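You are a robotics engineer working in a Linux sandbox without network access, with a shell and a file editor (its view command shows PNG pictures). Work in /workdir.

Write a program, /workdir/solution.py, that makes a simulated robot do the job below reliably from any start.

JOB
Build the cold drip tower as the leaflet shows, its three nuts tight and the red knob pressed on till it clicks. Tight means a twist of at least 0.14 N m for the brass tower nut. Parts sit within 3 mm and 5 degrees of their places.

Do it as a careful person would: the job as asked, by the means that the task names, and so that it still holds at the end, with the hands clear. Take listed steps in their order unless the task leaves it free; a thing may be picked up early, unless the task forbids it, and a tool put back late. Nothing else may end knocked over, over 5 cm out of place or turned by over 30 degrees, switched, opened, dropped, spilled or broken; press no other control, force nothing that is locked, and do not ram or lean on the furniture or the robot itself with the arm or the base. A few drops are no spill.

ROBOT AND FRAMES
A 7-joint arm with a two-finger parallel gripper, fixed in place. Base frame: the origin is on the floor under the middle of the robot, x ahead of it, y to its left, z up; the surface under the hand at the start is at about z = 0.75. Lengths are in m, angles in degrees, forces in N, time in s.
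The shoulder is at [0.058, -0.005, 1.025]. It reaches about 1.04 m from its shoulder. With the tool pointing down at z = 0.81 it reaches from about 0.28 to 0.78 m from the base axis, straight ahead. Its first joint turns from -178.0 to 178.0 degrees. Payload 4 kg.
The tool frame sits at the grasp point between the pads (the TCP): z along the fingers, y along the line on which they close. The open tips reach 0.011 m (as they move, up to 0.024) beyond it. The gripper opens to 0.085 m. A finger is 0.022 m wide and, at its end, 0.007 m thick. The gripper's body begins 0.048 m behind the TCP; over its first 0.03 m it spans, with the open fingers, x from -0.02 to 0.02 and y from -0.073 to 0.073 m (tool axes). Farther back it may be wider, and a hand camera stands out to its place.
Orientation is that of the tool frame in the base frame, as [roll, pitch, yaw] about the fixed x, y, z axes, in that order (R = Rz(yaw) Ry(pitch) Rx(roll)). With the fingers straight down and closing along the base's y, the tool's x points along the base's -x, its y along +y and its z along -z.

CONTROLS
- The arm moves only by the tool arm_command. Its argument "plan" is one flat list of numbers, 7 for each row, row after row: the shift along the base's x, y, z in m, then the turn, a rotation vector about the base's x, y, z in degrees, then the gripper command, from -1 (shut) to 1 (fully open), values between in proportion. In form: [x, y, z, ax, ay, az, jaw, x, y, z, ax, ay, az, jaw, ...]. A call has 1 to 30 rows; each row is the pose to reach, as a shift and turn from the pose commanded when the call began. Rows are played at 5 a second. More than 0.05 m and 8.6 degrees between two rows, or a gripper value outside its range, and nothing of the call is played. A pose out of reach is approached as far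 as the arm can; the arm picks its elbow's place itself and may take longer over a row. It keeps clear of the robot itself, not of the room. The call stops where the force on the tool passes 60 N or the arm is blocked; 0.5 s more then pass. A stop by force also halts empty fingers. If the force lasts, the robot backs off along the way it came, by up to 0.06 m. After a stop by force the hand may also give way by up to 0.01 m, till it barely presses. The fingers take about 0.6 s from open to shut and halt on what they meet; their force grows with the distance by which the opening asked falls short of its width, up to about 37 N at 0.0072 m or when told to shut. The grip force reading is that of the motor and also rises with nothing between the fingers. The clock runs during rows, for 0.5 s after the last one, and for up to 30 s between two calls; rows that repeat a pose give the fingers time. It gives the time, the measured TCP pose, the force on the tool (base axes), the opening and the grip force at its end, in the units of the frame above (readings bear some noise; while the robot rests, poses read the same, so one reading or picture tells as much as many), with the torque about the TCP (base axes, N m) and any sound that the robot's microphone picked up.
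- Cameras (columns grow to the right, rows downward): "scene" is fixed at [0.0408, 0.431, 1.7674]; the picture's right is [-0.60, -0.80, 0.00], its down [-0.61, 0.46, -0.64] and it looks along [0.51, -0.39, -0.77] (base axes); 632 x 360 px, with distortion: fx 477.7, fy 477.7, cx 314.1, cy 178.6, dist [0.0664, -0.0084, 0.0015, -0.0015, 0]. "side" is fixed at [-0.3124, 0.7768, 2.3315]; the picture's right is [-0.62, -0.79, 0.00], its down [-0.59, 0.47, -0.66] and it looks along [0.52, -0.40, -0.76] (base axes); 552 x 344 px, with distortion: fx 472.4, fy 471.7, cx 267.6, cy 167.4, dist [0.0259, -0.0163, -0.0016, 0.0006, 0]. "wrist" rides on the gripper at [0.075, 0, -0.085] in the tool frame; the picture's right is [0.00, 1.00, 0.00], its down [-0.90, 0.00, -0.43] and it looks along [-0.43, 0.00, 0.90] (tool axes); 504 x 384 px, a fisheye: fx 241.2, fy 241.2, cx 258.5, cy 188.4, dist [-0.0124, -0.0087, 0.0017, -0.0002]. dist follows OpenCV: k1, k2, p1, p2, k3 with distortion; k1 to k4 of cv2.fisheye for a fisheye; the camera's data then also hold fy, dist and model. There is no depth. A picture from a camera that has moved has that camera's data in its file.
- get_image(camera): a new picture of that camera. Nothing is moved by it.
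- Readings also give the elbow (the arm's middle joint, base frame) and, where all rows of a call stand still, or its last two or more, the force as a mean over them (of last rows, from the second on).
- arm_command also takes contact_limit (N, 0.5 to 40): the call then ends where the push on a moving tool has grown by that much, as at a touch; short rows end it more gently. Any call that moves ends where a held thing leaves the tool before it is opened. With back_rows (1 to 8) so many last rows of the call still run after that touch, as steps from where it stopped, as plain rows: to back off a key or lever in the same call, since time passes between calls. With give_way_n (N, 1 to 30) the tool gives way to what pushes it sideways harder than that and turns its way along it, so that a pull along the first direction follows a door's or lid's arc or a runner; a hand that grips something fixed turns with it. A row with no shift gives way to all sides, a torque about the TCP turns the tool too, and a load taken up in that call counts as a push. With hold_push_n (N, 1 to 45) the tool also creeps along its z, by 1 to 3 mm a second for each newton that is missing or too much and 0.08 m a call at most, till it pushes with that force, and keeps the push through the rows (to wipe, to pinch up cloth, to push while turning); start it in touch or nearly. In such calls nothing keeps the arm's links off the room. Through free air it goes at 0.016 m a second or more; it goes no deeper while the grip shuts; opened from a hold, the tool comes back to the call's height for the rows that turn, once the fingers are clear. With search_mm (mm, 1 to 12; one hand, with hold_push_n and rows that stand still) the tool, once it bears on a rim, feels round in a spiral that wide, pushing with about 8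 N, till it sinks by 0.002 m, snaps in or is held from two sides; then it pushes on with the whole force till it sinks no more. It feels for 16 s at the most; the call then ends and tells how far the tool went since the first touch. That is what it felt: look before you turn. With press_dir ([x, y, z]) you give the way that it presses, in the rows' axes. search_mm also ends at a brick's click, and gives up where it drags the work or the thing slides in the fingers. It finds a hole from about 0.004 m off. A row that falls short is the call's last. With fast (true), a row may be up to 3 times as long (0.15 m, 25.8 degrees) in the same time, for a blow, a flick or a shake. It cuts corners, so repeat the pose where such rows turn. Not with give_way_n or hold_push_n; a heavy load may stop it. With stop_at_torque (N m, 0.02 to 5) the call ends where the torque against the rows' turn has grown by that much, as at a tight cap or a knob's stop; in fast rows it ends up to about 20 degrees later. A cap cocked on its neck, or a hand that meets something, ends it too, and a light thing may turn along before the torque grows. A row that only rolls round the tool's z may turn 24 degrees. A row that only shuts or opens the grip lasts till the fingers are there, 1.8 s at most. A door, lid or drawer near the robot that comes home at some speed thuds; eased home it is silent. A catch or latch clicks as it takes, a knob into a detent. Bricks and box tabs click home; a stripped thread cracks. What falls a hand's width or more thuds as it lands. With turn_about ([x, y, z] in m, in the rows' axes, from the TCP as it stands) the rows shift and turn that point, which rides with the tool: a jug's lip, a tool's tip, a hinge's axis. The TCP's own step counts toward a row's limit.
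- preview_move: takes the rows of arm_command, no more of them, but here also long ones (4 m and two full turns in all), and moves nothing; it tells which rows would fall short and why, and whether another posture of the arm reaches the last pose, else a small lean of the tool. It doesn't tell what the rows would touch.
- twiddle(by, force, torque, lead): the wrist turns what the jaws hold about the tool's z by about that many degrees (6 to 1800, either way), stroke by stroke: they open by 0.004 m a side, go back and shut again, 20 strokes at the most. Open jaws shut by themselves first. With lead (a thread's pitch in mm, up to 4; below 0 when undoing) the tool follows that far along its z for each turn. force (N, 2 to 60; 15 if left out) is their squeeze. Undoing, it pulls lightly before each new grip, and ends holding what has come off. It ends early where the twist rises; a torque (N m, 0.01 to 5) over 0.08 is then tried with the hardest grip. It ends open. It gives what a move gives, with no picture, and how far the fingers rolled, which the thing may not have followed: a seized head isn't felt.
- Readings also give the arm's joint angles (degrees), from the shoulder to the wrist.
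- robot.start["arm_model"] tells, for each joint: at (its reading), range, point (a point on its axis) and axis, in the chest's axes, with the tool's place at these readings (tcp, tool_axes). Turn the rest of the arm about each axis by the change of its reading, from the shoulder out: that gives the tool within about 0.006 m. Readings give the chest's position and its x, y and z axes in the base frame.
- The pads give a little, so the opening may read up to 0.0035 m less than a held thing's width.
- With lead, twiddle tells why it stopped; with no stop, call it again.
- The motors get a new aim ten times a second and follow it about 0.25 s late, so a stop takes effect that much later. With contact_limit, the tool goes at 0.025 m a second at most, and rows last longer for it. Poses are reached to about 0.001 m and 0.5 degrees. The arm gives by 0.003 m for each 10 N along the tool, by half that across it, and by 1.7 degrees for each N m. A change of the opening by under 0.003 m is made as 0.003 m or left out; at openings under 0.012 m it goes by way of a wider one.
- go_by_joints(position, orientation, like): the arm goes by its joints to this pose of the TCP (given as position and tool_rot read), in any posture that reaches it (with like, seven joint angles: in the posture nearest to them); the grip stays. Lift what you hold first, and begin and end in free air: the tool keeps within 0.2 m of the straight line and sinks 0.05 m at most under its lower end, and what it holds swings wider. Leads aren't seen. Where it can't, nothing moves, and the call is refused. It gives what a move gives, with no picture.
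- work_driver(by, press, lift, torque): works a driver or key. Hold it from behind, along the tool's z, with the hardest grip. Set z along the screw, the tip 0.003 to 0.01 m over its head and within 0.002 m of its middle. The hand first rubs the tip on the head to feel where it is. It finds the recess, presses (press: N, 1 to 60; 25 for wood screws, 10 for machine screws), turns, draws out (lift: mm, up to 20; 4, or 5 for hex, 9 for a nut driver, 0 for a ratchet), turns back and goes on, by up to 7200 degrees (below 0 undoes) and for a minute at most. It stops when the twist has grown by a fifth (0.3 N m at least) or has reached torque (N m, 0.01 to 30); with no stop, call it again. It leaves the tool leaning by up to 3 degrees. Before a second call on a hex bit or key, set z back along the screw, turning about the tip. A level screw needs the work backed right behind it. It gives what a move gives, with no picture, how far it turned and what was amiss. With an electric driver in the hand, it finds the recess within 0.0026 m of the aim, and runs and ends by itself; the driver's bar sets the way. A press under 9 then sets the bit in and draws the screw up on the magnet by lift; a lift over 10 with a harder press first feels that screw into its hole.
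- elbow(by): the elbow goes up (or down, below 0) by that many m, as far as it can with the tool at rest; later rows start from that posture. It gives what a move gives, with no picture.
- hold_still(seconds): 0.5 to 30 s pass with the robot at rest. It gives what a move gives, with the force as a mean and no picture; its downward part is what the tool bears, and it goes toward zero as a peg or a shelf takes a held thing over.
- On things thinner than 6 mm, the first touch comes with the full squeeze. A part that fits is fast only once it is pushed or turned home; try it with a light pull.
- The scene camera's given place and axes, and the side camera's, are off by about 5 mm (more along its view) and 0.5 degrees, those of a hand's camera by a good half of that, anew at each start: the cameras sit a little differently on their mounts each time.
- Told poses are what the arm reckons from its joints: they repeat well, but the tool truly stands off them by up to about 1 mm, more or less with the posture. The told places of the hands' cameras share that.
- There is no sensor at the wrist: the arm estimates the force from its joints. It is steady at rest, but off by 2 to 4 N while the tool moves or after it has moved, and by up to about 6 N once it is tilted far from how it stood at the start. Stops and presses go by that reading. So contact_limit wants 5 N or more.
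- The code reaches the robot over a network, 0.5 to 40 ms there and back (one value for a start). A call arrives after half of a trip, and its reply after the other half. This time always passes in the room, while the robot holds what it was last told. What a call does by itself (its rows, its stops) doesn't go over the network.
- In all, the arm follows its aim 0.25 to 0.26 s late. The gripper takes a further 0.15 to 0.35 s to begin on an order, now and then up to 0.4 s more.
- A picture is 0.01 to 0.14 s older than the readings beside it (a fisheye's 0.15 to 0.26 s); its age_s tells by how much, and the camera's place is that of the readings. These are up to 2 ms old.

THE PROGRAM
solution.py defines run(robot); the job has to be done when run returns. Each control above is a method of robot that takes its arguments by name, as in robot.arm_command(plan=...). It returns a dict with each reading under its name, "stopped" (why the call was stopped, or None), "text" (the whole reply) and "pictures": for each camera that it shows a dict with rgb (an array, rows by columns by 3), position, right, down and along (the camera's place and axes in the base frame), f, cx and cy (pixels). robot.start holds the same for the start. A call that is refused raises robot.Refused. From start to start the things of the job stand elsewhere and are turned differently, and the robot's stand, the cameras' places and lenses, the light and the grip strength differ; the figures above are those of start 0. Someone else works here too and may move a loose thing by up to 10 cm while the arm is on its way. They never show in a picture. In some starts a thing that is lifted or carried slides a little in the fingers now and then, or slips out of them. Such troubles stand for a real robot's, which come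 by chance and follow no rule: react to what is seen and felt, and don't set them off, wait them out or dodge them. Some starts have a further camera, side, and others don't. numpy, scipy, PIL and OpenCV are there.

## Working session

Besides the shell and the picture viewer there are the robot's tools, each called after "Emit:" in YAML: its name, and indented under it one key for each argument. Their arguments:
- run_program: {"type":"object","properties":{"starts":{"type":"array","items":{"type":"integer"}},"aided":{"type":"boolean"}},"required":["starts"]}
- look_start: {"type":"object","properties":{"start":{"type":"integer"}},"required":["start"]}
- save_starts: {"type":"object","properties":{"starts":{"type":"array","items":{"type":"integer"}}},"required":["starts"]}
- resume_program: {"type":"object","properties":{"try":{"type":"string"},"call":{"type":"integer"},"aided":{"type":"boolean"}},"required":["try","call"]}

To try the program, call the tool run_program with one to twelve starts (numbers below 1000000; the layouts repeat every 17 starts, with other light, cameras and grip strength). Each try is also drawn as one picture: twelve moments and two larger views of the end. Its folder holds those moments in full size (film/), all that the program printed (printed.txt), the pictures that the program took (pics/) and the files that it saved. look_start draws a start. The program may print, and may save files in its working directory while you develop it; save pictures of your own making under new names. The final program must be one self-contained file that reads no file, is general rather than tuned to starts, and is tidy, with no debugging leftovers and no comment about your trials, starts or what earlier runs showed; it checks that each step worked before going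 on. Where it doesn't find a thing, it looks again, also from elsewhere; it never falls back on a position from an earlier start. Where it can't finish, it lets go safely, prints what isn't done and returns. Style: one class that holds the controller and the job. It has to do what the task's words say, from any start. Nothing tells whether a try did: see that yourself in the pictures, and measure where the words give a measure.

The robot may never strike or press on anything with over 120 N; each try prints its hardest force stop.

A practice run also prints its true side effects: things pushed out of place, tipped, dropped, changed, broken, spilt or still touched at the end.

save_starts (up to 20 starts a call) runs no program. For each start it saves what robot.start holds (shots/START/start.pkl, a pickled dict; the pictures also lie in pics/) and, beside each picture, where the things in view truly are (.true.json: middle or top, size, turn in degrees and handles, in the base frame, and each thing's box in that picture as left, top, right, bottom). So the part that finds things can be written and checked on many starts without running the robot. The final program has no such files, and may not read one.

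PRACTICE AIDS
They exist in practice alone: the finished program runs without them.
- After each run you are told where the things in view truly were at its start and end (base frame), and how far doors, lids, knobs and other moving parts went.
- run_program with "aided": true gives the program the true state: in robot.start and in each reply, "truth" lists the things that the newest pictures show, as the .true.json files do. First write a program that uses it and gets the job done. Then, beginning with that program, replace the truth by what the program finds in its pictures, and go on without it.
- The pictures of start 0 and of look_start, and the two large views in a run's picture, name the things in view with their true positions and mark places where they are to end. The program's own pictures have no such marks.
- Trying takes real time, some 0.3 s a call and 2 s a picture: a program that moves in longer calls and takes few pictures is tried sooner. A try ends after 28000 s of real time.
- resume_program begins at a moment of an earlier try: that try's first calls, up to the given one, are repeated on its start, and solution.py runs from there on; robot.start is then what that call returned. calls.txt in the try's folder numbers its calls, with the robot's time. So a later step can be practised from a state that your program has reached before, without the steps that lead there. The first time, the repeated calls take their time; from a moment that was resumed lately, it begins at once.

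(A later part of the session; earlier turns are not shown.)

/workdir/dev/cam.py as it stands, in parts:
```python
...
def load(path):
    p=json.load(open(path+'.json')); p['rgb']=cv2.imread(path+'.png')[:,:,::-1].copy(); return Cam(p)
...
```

View /workdir/tmp/m.png

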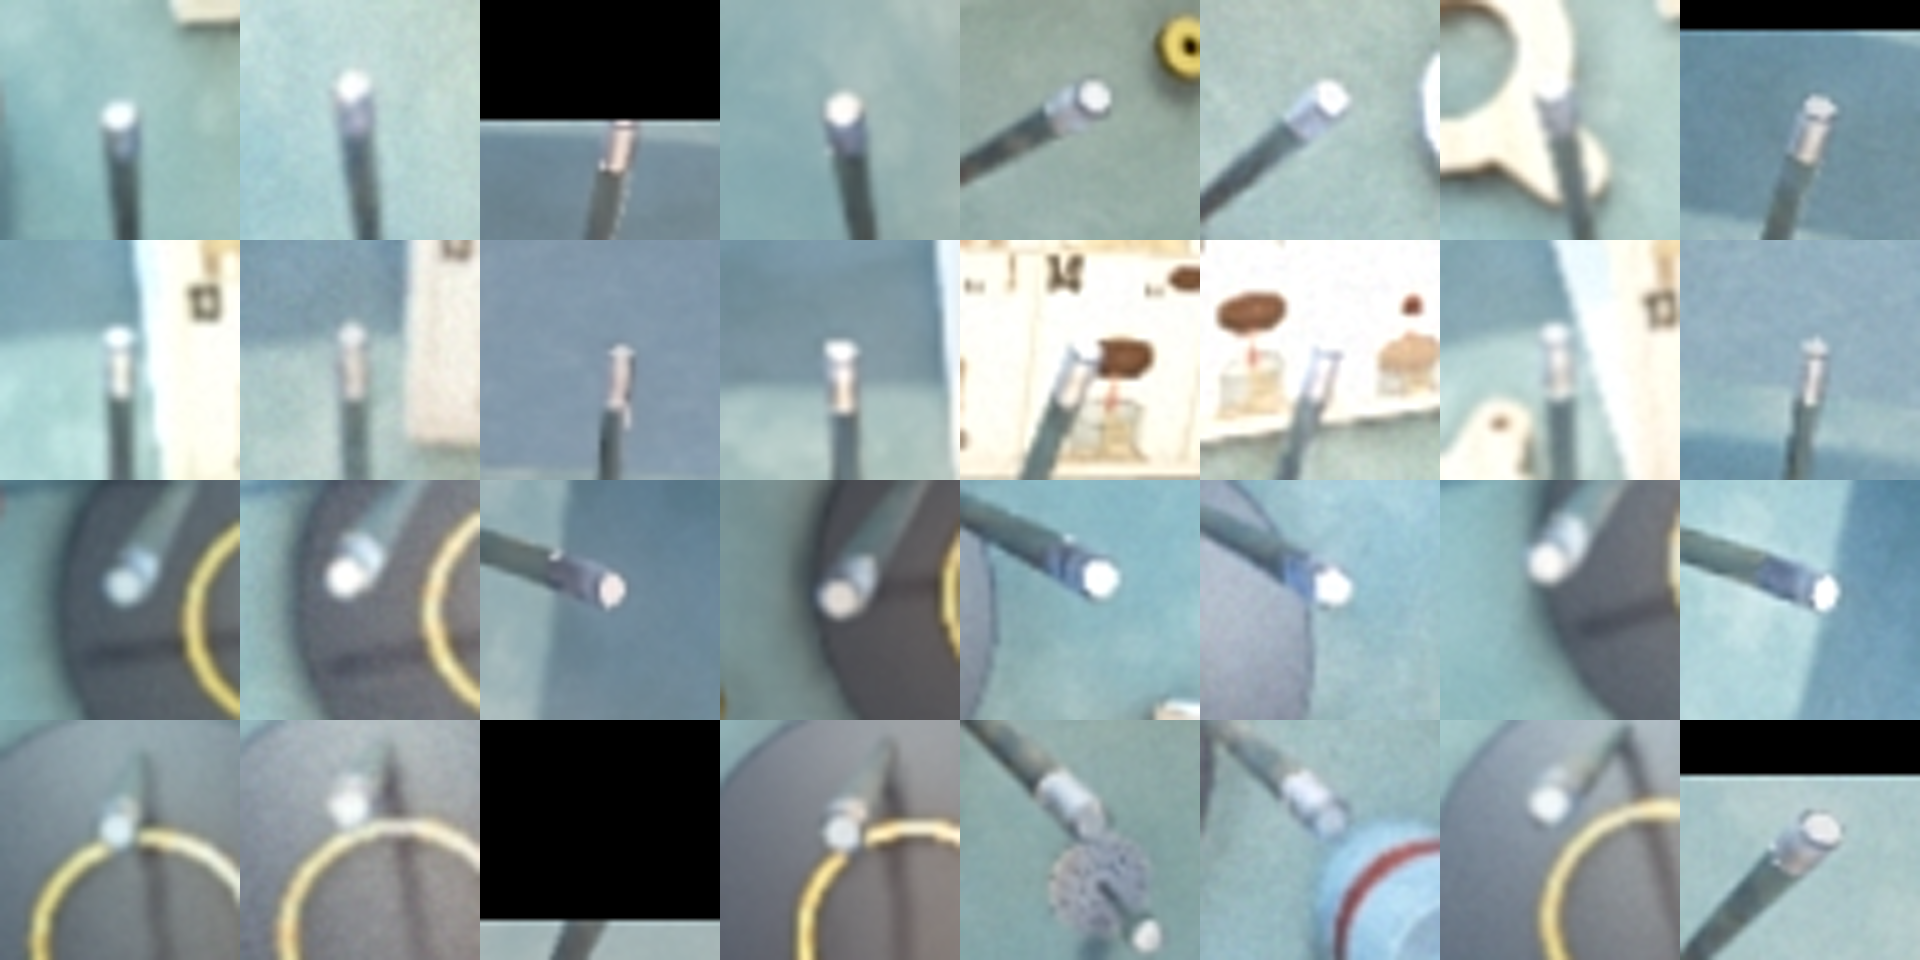

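```bash
cd /workdir; ls; ls dev runs; wc -l dev/*.py; cat solution.py
```

```text
dev
pics
runs
shots
solution.py
start0
tmp
dev:
__pycache__
cam.py
hand.py
ikchk.py
kin.py
lib.py
ortho.py
top.py

runs:
002_start0
003_start0
004_start0
005_start0
006_start0
007_start0
008_start0
008_start3
009_start0
009_start1
009_start2
009_start3
009_start4
009_start5
009_start6
009_start7
009_start8
  35 dev/cam.py
  19 dev/hand.py
  11 dev/ikchk.py
  28 dev/kin.py
  26 dev/lib.py
  20 dev/ortho.py
  16 dev/top.py
 155 total
import sys, os, time, pickle
sys.path.insert(0,'/workdir/dev')
from lib import *
from kin import Kin
FL=np.diag([-1.,-1,1])
def rpy(R): return [float(v) for v in Rot.from_matrix(R).as_euler('xyz',degrees=True)]
def run(robot):
    a=Arm(robot); k=Kin(robot.start)
    T=np.array([t for t in robot.start['truth'] if t['name']=='tower base'][0]['centre'])
    az0=np.degrees(np.arctan2(T[1],T[0]-0.06)); d=np.hypot(T[1],T[0]-0.06)
    a.go([a.p[0],a.p[1],1.12],jaw=-0.9)
    log=[]
    def view(p,R,q7,tag):
        az=np.degrees(np.arctan2(p[1],p[0]-0.06))
        q,e=k.ik(p,R,np.radians([az,10,0,90,0,60,q7]))
        if e>1e-3: print('no ik',tag); return
        try: o=robot.go_by_joints(position=[float(v) for v in p],orientation=rpy(R),like=[float(v) for v in np.degrees(q)])
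        except robot.Refused as e: print(e); return
        o=robot.hold_still(seconds=0.5)
        r=robot.get_image(camera='wrist')
        log.append(dict(tag=tag,q=o['joint angles'],position=o['position'],tool_rot=o['tool_rot'],opening=o['opening'],pic=r['pictures']['wrist'],truth=r['truth']))
        a.p=p; a.R=R
    def pol(az,d,z): return np.array([0.06+d*np.cos(np.radians(az)),d*np.sin(np.radians(az)),z])
    for az in az0+np.array([50,30,10,-10,-30,-50]):
        view(pol(az,0.5,1.08),down(az,25)@FL,0,'survey')
    a.go(jaw=0.3)
    dd=min(d,0.6)
    view(pol(az0,dd-0.04,1.06),down(az0,20)@FL,0,'tower')
    view(pol(az0,dd-0.05,1.05),down(az0,55)@FL,0,'tower')
    view(pol(az0,dd-0.02,1.06),down(az0+90,0)@FL,90,'tower')
    view(pol(az0,dd,1.06),down(az0+160,0)@FL,160,'tower')
    view(pol(az0,dd,1.06),down(az0,0)@FL,0,'tower')
    view(pol(az0,dd-0.02,1.06),down(az0-90,0)@FL,-90,'tower')
    view(pol(az0,dd,1.06),down(az0-160,0)@FL,-160,'tower')
    pickle.dump(dict(start=robot.start,log=log),open('log.pkl','wb'))
```

```bash
cd /workdir; cat dev/cam.py dev/lib.py dev/kin.py dev/ortho.py
```

```text
import numpy as np, cv2, json, pickle
class Cam:
    def __init__(s,p):
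        s.pos=np.array(p['position'],float); R=np.array([p['right'],p['down'],p['along']],float)
        u,_,vt=np.linalg.svd(R); s.R=u@vt
        s.K=np.array([[p['f'],0,p['cx']],[0,p.get('fy',p['f']),p['cy']],[0,0,1.]]); s.d=np.array(p.get('dist',[0]*5),float); s.fish=p.get('model')=='fisheye'
        s.rgb=p.get('rgb')
    def proj(s,P):
        P=np.asarray(P,float); sh=P.shape[:-1]; Q=(P.reshape(-1,3)-s.pos)@s.R.T
        if s.fish:
            r=np.hypot(Q[:,0],Q[:,1])+1e-12; th=np.arctan2(r,Q[:,2]); t2=th*th; k=s.d
            td=th*(1+t2*(k[0]+t2*(k[1]+t2*(k[2]+t2*k[3])))); x=Q[:,0]/r*td; y=Q[:,1]/r*td
        else:
            x=Q[:,0]/Q[:,2]; y=Q[:,1]/Q[:,2]; r2=x*x+y*y; k=s.d; f=1+k[0]*r2+k[1]*r2*r2+k[4]*r2**3
            x,y=x*f+2*k[2]*x*y+k[3]*(r2+2*x*x), y*f+k[2]*(r2+2*y*y)+2*k[3]*x*y
        return np.stack([x*s.K[0,0]+s.K[0,2],y*s.K[1,1]+s.K[1,2]],-1).reshape(sh+(2,))
    def ray(s,uv):
        uv=np.asarray(uv,float); sh=uv.shape[:-1]; uv=uv.reshape(-1,2)
        if s.fish:
            x=(uv[:,0]-s.K[0,2])/s.K[0,0]; y=(uv[:,1]-s.K[1,2])/s.K[1,1]; td=np.hypot(x,y)+1e-12; th=td.copy(); k=s.d
            for _ in range(8):
                t2=th*th; th=td/(1+t2*(k[0]+t2*(k[1]+t2*(k[2]+t2*k[3]))))
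            q=np.stack([x/td*np.sin(th),y/td*np.sin(th),np.cos(th)],-1)
        else:
            n=cv2.undistortPoints(uv.reshape(-1,1,2),s.K,s.d).reshape(-1,2); q=np.c_[n,np.ones(len(n))]; q/=np.linalg.norm(q,axis=1)[:,None]
        return (q@s.R).reshape(sh+(3,))
    def hit(s,uv,z):
        r=s.ray(uv); t=(z-s.pos[2])/r[...,2]; return s.pos+r*t[...,None]
def load(path):
    p=json.load(open(path+'.json')); p['rgb']=cv2.imread(path+'.png')[:,:,::-1].copy(); return Cam(p)
def tri(cams,uvs):
    A=np.zeros((3,3)); b=np.zeros(3)
    for c,uv in zip(cams,uvs):
        r=c.ray(uv); M=np.eye(3)-np.outer(r,r); A+=M; b+=M@c.pos
    return np.linalg.solve(A,b)
import numpy as np, math
from scipy.spatial.transform import Rotation as Rot
def rot(rpy): return Rot.from_euler('xyz',rpy,degrees=True).as_matrix()
def down(yaw=0., lean=0.):
    """tool down; yaw=0: tool x along base -x. lean>0: tip points forward (along heading)"""
    return Rot.from_euler('z',yaw,degrees=True).as_matrix()@Rot.from_euler('y',-lean,degrees=True).as_matrix()@np.diag([-1.,1,-1])
class Arm:
    def __init__(s,robot):
        s.r=robot; s.last=robot.start; s.p=np.array(s.last['position'],float); s.R=rot(s.last['tool_rot']); s.jaw=1.0
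    def go(s,p=None,R=None,jaw=None,step=0.045,astep=8.0,hold=0,**kw):
        p=s.p if p is None else np.array(p,float); R=s.R if R is None else R
        if jaw is not None: s.jaw=jaw
        while True:
            d=p-s.p; rv=Rot.from_matrix(R@s.R.T).as_rotvec(degrees=True)
            n=max(1,math.ceil(np.linalg.norm(d)/step),math.ceil(np.linalg.norm(rv)/astep))
            m=min(n,30-hold); rows=[]
            for i in range(1,m+1): rows+=list(d*i/n)+list(rv*i/n)+[s.jaw]
            rows+=rows[-7:]*hold
            s.last=s.r.arm_command(plan=[float(v) for v in rows],**kw)
            if s.last['stopped'] or 'out of reach' in s.last['text']:
                print('STOP',s.last['text'])
                s.p=np.array(s.last['position'],float); s.R=rot(s.last['tool_rot']); return s.last
            s.p=s.p+d*m/n; s.R=Rot.from_rotvec(rv*m/n,degrees=True).as_matrix()@s.R
            if m==n: return s.last
    def pic(s,cam='wrist'):
        return s.r.get_image(camera=cam)
import numpy as np, pickle
from scipy.spatial.transform import Rotation as Rot
def rodr(a,t):
    K=np.array([[0,-a[2],a[1]],[a[2],0,-a[0]],[-a[1],a[0],0]]); return np.eye(3)+np.sin(t)*K+(1-np.cos(t))*K@K
class Kin:
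    def __init__(s,start):
        m=start['arm_model']; s.q0=np.radians(m['at']); s.lim=np.radians(m['range']); C=np.array(start['chest axes']).T; c=np.array(start['chest position'])
        s.pt=np.array(m['point'])@C.T+c; s.ax=np.array(m['axis'])@C.T; s.ax/=np.linalg.norm(s.ax,axis=1)[:,None]
        s.tcp=C@np.array(m['tcp'])+c; s.Rt=C@np.array(m['tool_axes']).T
    def fk(s,q):
        R=np.eye(3); t=np.zeros(3); P=[];A=[]
        for i in range(7):
            P.append(R@s.pt[i]+t); A.append(R@s.ax[i])
            Ri=rodr(s.ax[i],q[i]-s.q0[i]); t=t+R@(s.pt[i]-Ri@s.pt[i]); R=R@Ri
        return R@s.tcp+t,R@s.Rt,np.array(P),np.array(A)
    def ik(s,p,R,q,it=60):
        q=q.copy()
        for _ in range(it):
            pp,RR,P,A=s.fk(q); e=np.r_[p-pp,0.3*Rot.from_matrix(R@RR.T).as_rotvec()]
            if np.linalg.norm(e)<1e-4: break
            J=np.vstack([np.cross(A,pp-P).T,0.3*A.T])
            for k in range(3):
                dq=J.T@np.linalg.solve(J@J.T+1e-4*np.eye(6),e)
                bad=((q>=s.lim[:,1]-1e-6)&(dq>0))|((q<=s.lim[:,0]+1e-6)&(dq<0))
                if not bad.any(): break
                J[:,bad]=0
            dq*=min(1,0.3/(np.abs(dq).max()+1e-9)); q=np.clip(q+dq,s.lim[:,0],s.lim[:,1])
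        return q,np.linalg.norm(e)
from cam import *
import sys
def ortho(c,ctr,z,half,s,gamma=1.0,grid=0.01):
    t=np.arange(-half,half,1/s); X,Y=np.meshgrid(-t,-t,indexing='ij')
    uv=c.proj(np.stack([X+ctr[0],Y+ctr[1],0*X+z],-1)).astype(np.float32)
    im=cv2.remap(c.rgb[:,:,::-1].copy(),uv[...,0],uv[...,1],cv2.INTER_CUBIC)
    im=((im/255.)**gamma*255).astype(np.uint8)
    if grid:
        for g in np.arange(-int(half/grid),int(half/grid)+1)*grid:
            k=int(round((g+half)*s))
            for g2 in np.arange(-int(half/grid),int(half/grid)+1)*grid:
                k2=int(round((g2+half)*s)); cv2.circle(im,(k,k2),1,(0,0,255) if abs(g)<1e-6 or abs(g2)<1e-6 else (255,0,255),-1)
    return im
if __name__=='__main__':
    L=lambda n:load('../runs/005_start0/pics/%03d_wrist'%n)
    a=ortho(L(55),[0.709,0.169],0.762,0.09,5000,1.5)
    b=ortho(L(59),[0.655,-0.029],0.764,0.09,5000)
    c=ortho(L(53),[0.52,0.21],0.86,0.09,5000)
    d=ortho(L(59),[0.655,-0.029],1.004,0.09,5000)
    cv2.imwrite('../tmp/m.png',np.vstack([np.hstack([a,b]),np.hstack([c,d])]))
```

View /workdir/start0/pics/000_scene.png

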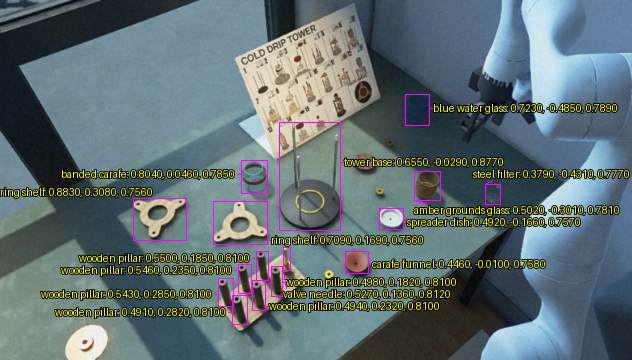

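```bash
cd /workdir; ls tmp | head -80; ls runs/004_start0/pics runs/005_start0/pics | head -80; python3 -c "
import pickle
d=pickle.load(open('runs/009_start0/log.pkl','rb'))
for t in d['start']['truth']: print(t)
print(d['start'].keys())
"
```

```text
all0.png
all1.png
m.png
m2.png
s0_scene.png
s0_side.png
s0_wrist.png
runs/004_start0/pics:
000_scene.json
000_scene.png
000_side.json
000_side.png
000_wrist.json
000_wrist.png
006_wrist.json
006_wrist.png
009_wrist.json
009_wrist.png
011_wrist.json
011_wrist.png
013_wrist.json
013_wrist.png
015_wrist.json
015_wrist.png
018_wrist.json
018_wrist.png
020_wrist.json
020_wrist.png
022_wrist.json
022_wrist.png
024_wrist.json
024_wrist.png
027_wrist.json
027_wrist.png
029_wrist.json
029_wrist.png
031_wrist.json
031_wrist.png

runs/005_start0/pics:
000_scene.json
000_scene.png
000_side.json
000_side.png
000_wrist.json
000_wrist.png
005_wrist.json
005_wrist.png
007_wrist.json
007_wrist.png
011_wrist.json
011_wrist.png
013_wrist.json
013_wrist.png
017_wrist.json
017_wrist.png
020_wrist.json
020_wrist.png
023_wrist.json
023_wrist.png
026_wrist.json
026_wrist.png
029_wrist.json
029_wrist.png
032_wrist.json
032_wrist.png
036_wrist.json
036_wrist.png
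038_wrist.json
038_wrist.png
041_wrist.json
041_wrist.png
043_wrist.json
043_wrist.png
046_wrist.json
046_wrist.png
049_wrist.json
049_wrist.png
053_wrist.json
053_wrist.png
055_wrist.json
055_wrist.png
059_wrist.json
059_wrist.png
061_wrist.json
061_wrist.png
{'name': 'tower base', 'centre': [0.655, -0.029, 0.877], 'size': [0.16, 0.16, 0.254], 'yaw': -90.0, 'tilt': 0, 'foot_top_z': [0.75, 1.004]}
{'name': 'wooden pillar', 'centre': [0.491, 0.282, 0.81], 'size': [0.018, 0.018, 0.1], 'yaw': -86.0, 'tilt': 0, 'foot_top_z': [0.76, 0.86]}
{'name': 'wooden pillar', 'centre': [0.543, 0.285, 0.81], 'size': [0.018, 0.018, 0.1], 'yaw': -86.0, 'tilt': 0, 'foot_top_z': [0.76, 0.86]}
{'name': 'wooden pillar', 'centre': [0.494, 0.232, 0.81], 'size': [0.018, 0.018, 0.1], 'yaw': -86.0, 'tilt': 0, 'foot_top_z': [0.76, 0.86]}
{'name': 'ring shelf', 'centre': [0.709, 0.169, 0.756], 'size': [0.133, 0.119, 0.012], 'yaw': 1.0, 'tilt': 0, 'foot_top_z': [0.75, 0.762]}
{'name': 'wooden pillar', 'centre': [0.546, 0.235, 0.81], 'size': [0.018, 0.018, 0.1], 'yaw': -86.0, 'tilt': 0, 'foot_top_z': [0.76, 0.86]}
{'name': 'wooden pillar', 'centre': [0.498, 0.182, 0.81], 'size': [0.018, 0.018, 0.1], 'yaw': -86.0, 'tilt': 0, 'foot_top_z': [0.76, 0.86]}
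{'name': 'wooden pillar', 'centre': [0.55, 0.185, 0.81], 'size': [0.018, 0.018, 0.1], 'yaw': -86.0, 'tilt': 0, 'foot_top_z': [0.76, 0.86]}
{'name': 'ring shelf', 'centre': [0.883, 0.308, 0.756], 'size': [0.133, 0.119, 0.012], 'yaw': -63.0, 'tilt': 0, 'foot_top_z': [0.75, 0.762]}
{'name': 'banded carafe', 'centre': [0.804, 0.046, 0.785], 'size': [0.064, 0.062, 0.07], 'yaw': 158.0, 'tilt': 0, 'foot_top_z': [0.75, 0.82]}
{'name': 'carafe funnel', 'centre': [0.446, -0.01, 0.758], 'size': [0.056, 0.056, 0.017], 'yaw': 152.0, 'tilt': 0, 'foot_top_z': [0.75, 0.767]}
{'name': 'amber grounds glass', 'centre': [0.502, -0.301, 0.781], 'size': [0.056, 0.055, 0.062], 'yaw': -12.0, 'tilt': 0, 'foot_top_z': [0.75, 0.812]}
{'name': 'steel filter', 'centre': [0.379, -0.431, 0.777], 'size': [0.039, 0.039, 0.054], 'yaw': -137.0, 'tilt': 0, 'foot_top_z': [0.75, 0.804]}
{'name': 'spreader dish', 'centre': [0.492, -0.166, 0.757], 'size': [0.06, 0.06, 0.014], 'yaw': -172.0, 'tilt': 0, 'foot_top_z': [0.75, 0.764]}
{'name': 'blue water glass', 'centre': [0.723, -0.485, 0.789], 'size': [0.064, 0.062, 0.078], 'yaw': 110.0, 'tilt': 0, 'foot_top_z': [0.75, 0.828]}
{'name': 'valve needle', 'centre': [0.527, 0.136, 0.812], 'size': [0.013, 0.013, 0.1], 'yaw': -86.0, 'tilt': 0, 'foot_top_z': [0.762, 0.862]}
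dict_keys(['stopped', 'text', 'clock', 'position', 'tool_rot', 'ft_force', 'moment', 'opening', 'grasp_force', 'joint angles', 'elbow', 'chest position', 'chest axes', 'truth', 'pictures', 'arm_model'])
```

```bash
cd /workdir; python3 -c "
import pickle,collections
for s in range(9):
    d=pickle.load(open('runs/009_start%d/log.pkl'%s,'rb'))
    names=collections.Counter()
    ex={}
    for l in d['log']:
        for t in l['truth']: names[t['name']]+=1; ex[t['name']]=t
    print(s,[len(l['truth']) for l in d['log']],sorted(names))
    if s==0: 
        for k in ex: print(ex[k])
"; cat runs/009_start0/printed.txt | head; ls runs/009_start0
```

```text
0 [16, 16, 16, 16, 16, 16, 16, 16, 16, 16, 16, 16, 16] ['amber grounds glass', 'banded carafe', 'blue water glass', 'carafe funnel', 'ring shelf', 'spreader dish', 'steel filter', 'tower base', 'valve needle', 'wooden pillar']
{'name': 'tower base', 'centre': [0.655, -0.029, 0.877], 'size': [0.16, 0.16, 0.254], 'yaw': -90.0, 'tilt': 0, 'foot_top_z': [0.75, 1.004]}
{'name': 'wooden pillar', 'centre': [0.55, 0.185, 0.81], 'size': [0.018, 0.018, 0.1], 'yaw': -86.0, 'tilt': 0, 'foot_top_z': [0.76, 0.86]}
{'name': 'ring shelf', 'centre': [0.883, 0.308, 0.756], 'size': [0.133, 0.119, 0.012], 'yaw': -63.0, 'tilt': 0, 'foot_top_z': [0.75, 0.762]}
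{'name': 'banded carafe', 'centre': [0.804, 0.046, 0.785], 'size': [0.064, 0.062, 0.07], 'yaw': 158.0, 'tilt': 0, 'foot_top_z': [0.75, 0.82]}
{'name': 'carafe funnel', 'centre': [0.446, -0.01, 0.758], 'size': [0.056, 0.056, 0.017], 'yaw': 152.0, 'tilt': 0, 'foot_top_z': [0.75, 0.767]}
{'name': 'amber grounds glass', 'centre': [0.502, -0.301, 0.781], 'size': [0.056, 0.055, 0.062], 'yaw': -12.0, 'tilt': 0, 'foot_top_z': [0.75, 0.812]}
{'name': 'steel filter', 'centre': [0.379, -0.431, 0.777], 'size': [0.039, 0.039, 0.054], 'yaw': -137.0, 'tilt': 0, 'foot_top_z': [0.75, 0.804]}
{'name': 'spreader dish', 'centre': [0.492, -0.166, 0.757], 'size': [0.06, 0.06, 0.014], 'yaw': -172.0, 'tilt': 0, 'foot_top_z': [0.75, 0.764]}
{'name': 'blue water glass', 'centre': [0.723, -0.485, 0.789], 'size': [0.064, 0.062, 0.078], 'yaw': 110.0, 'tilt': 0, 'foot_top_z': [0.75, 0.828]}
{'name': 'valve needle', 'centre': [0.527, 0.136, 0.812], 'size': [0.013, 0.013, 0.1], 'yaw': -86.0, 'tilt': 0, 'foot_top_z': [0.762, 0.862]}
1 [16, 16, 16, 16, 16, 16, 16, 16, 16, 16, 16, 16, 16] ['amber grounds glass', 'banded carafe', 'blue water glass', 'carafe funnel', 'ring shelf', 'spreader dish', 'steel filter', 'tower base', 'valve needle', 'wooden pillar']
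2 [16, 16, 16, 16, 16, 16, 16, 16, 16, 16, 16, 16, 16] ['amber grounds glass', 'banded carafe', 'blue water glass', 'carafe funnel', 'ring shelf', 'spreader dish', 'steel filter', 'tower base', 'valve needle', 'wooden pillar']
3 [16, 16, 16, 16, 16, 16, 16, 16, 16, 16, 16, 16, 16] ['amber grounds glass', 'banded carafe', 'blue water glass', 'carafe funnel', 'ring shelf', 'spreader dish', 'steel filter', 'tower base', 'valve needle', 'wooden pillar']
4 [16, 16, 16, 16, 16, 16, 16, 16, 16, 16, 16, 16, 16] ['amber grounds glass', 'banded carafe', 'blue water glass', 'carafe funnel', 'ring shelf', 'spreader dish', 'steel filter', 'tower base', 'valve needle', 'wooden pillar']
5 [16, 16, 16, 16, 16, 16, 16, 16, 16, 16, 16, 16, 16] ['amber grounds glass', 'banded carafe', 'blue water glass', 'carafe funnel', 'ring shelf', 'spreader dish', 'steel filter', 'tower base', 'valve needle', 'wooden pillar']
6 [16, 16, 16, 16, 16, 16, 16, 16, 16, 16, 16, 16, 16] ['amber grounds glass', 'banded carafe', 'blue water glass', 'carafe funnel', 'ring shelf', 'spreader dish', 'steel filter', 'tower base', 'valve needle', 'wooden pillar']
7 [16, 16, 16, 16, 16, 16, 16, 16, 16, 16, 16, 16, 16] ['amber grounds glass', 'banded carafe', 'blue water glass', 'carafe funnel', 'ring shelf', 'spreader dish', 'steel filter', 'tower base', 'valve needle', 'wooden pillar']
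8 [16, 16, 16, 16, 16, 16, 16, 16, 16, 16, 16, 16, 16] ['amber grounds glass', 'banded carafe', 'blue water glass', 'carafe funnel', 'ring shelf', 'spreader dish', 'steel filter', 'tower base', 'valve needle', 'wooden pillar']
calls.txt
film
film.png
log.pkl
pics
printed.txt
solution.py
```

```bash
cd /workdir; cat > dev/mont.py <<'E'
import sys,pickle,cv2,numpy as np
def mont(ims,cols,path,scale=1):
    ims=[cv2.resize(i,None,fx=scale,fy=scale,interpolation=cv2.INTER_CUBIC) if scale!=1 else i for i in ims]
    h=max(i.shape[0] for i in ims); w=max(i.shape[1] for i in ims)
    rows=(len(ims)+cols-1)//cols; o=np.zeros((rows*h,cols*w,3),np.uint8)
    for k,i in enumerate(ims): o[k//cols*h:k//cols*h+i.shape[0],k%cols*w:k%cols*w+i.shape[1]]=i
    cv2.imwrite(path,o[:,:,::-1])
if __name__=='__main__':
    d=pickle.load(open('runs/009_start%s/log.pkl'%sys.argv[1],'rb'))
    mont([l['pic']['rgb'] for l in d['log']][:12],3,'tmp/m.png')
E
python3 dev/mont.py 0
```

```text
(no output)
```

View /workdir/tmp/m.png

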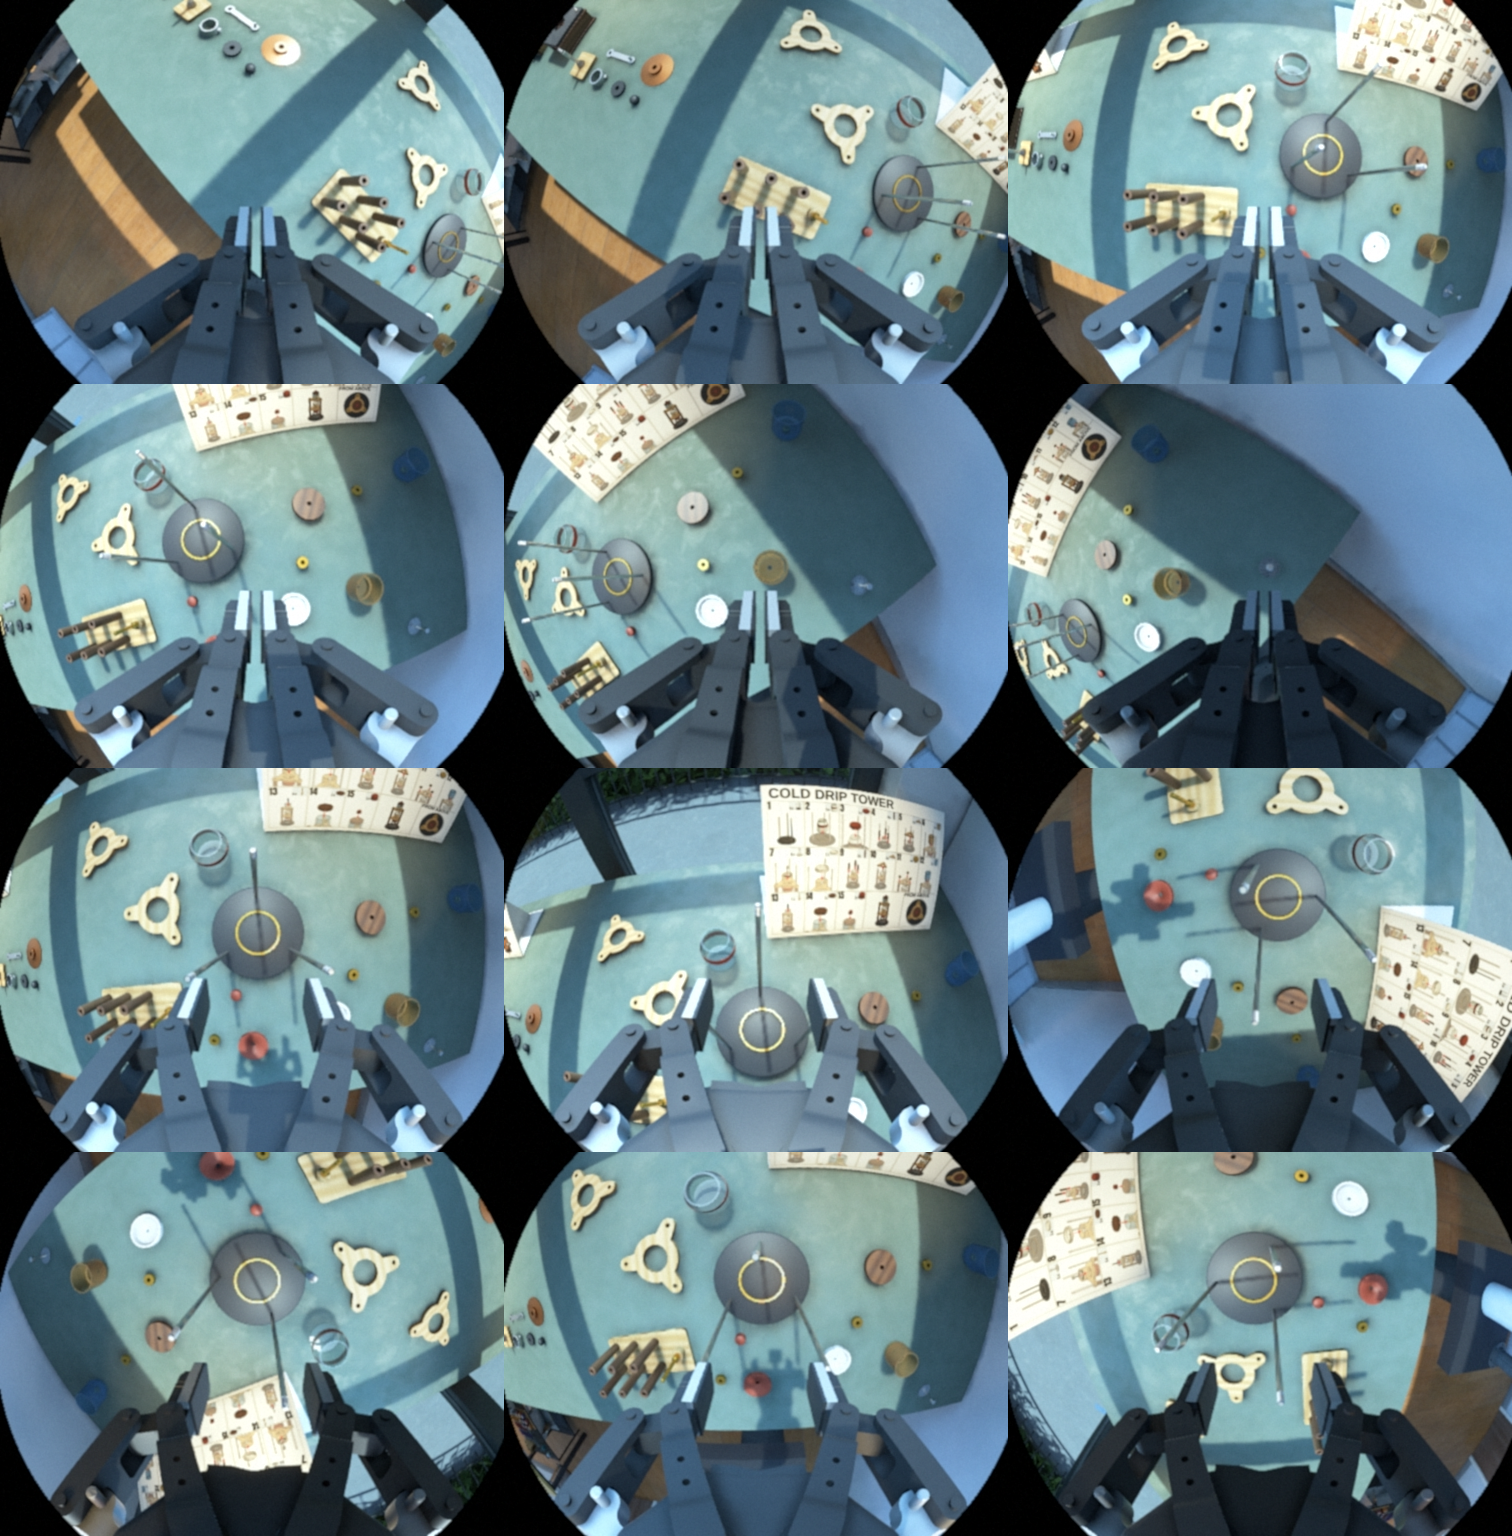

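```bash
cd /workdir; cat > /tmp/a.py <<'E'
import sys; sys.path.insert(0,'dev')
from cam import *; from mont import mont; import glob
fs=sorted(glob.glob('runs/005_start0/pics/*_wrist.png'))[1:]
ims=[cv2.imread(f)[40:280,140:380,::-1] for f in fs]
print(fs)
mont(ims,5,'tmp/m.png',1.6)
E
python3 /tmp/a.py
```

```text
['runs/005_start0/pics/005_wrist.png', 'runs/005_start0/pics/007_wrist.png', 'runs/005_start0/pics/011_wrist.png', 'runs/005_start0/pics/013_wrist.png', 'runs/005_start0/pics/017_wrist.png', 'runs/005_start0/pics/020_wrist.png', 'runs/005_start0/pics/023_wrist.png', 'runs/005_start0/pics/026_wrist.png', 'runs/005_start0/pics/029_wrist.png', 'runs/005_start0/pics/032_wrist.png', 'runs/005_start0/pics/036_wrist.png', 'runs/005_start0/pics/038_wrist.png', 'runs/005_start0/pics/041_wrist.png', 'runs/005_start0/pics/043_wrist.png', 'runs/005_start0/pics/046_wrist.png', 'runs/005_start0/pics/049_wrist.png', 'runs/005_start0/pics/053_wrist.png', 'runs/005_start0/pics/055_wrist.png', 'runs/005_start0/pics/059_wrist.png', 'runs/005_start0/pics/061_wrist.png']
```

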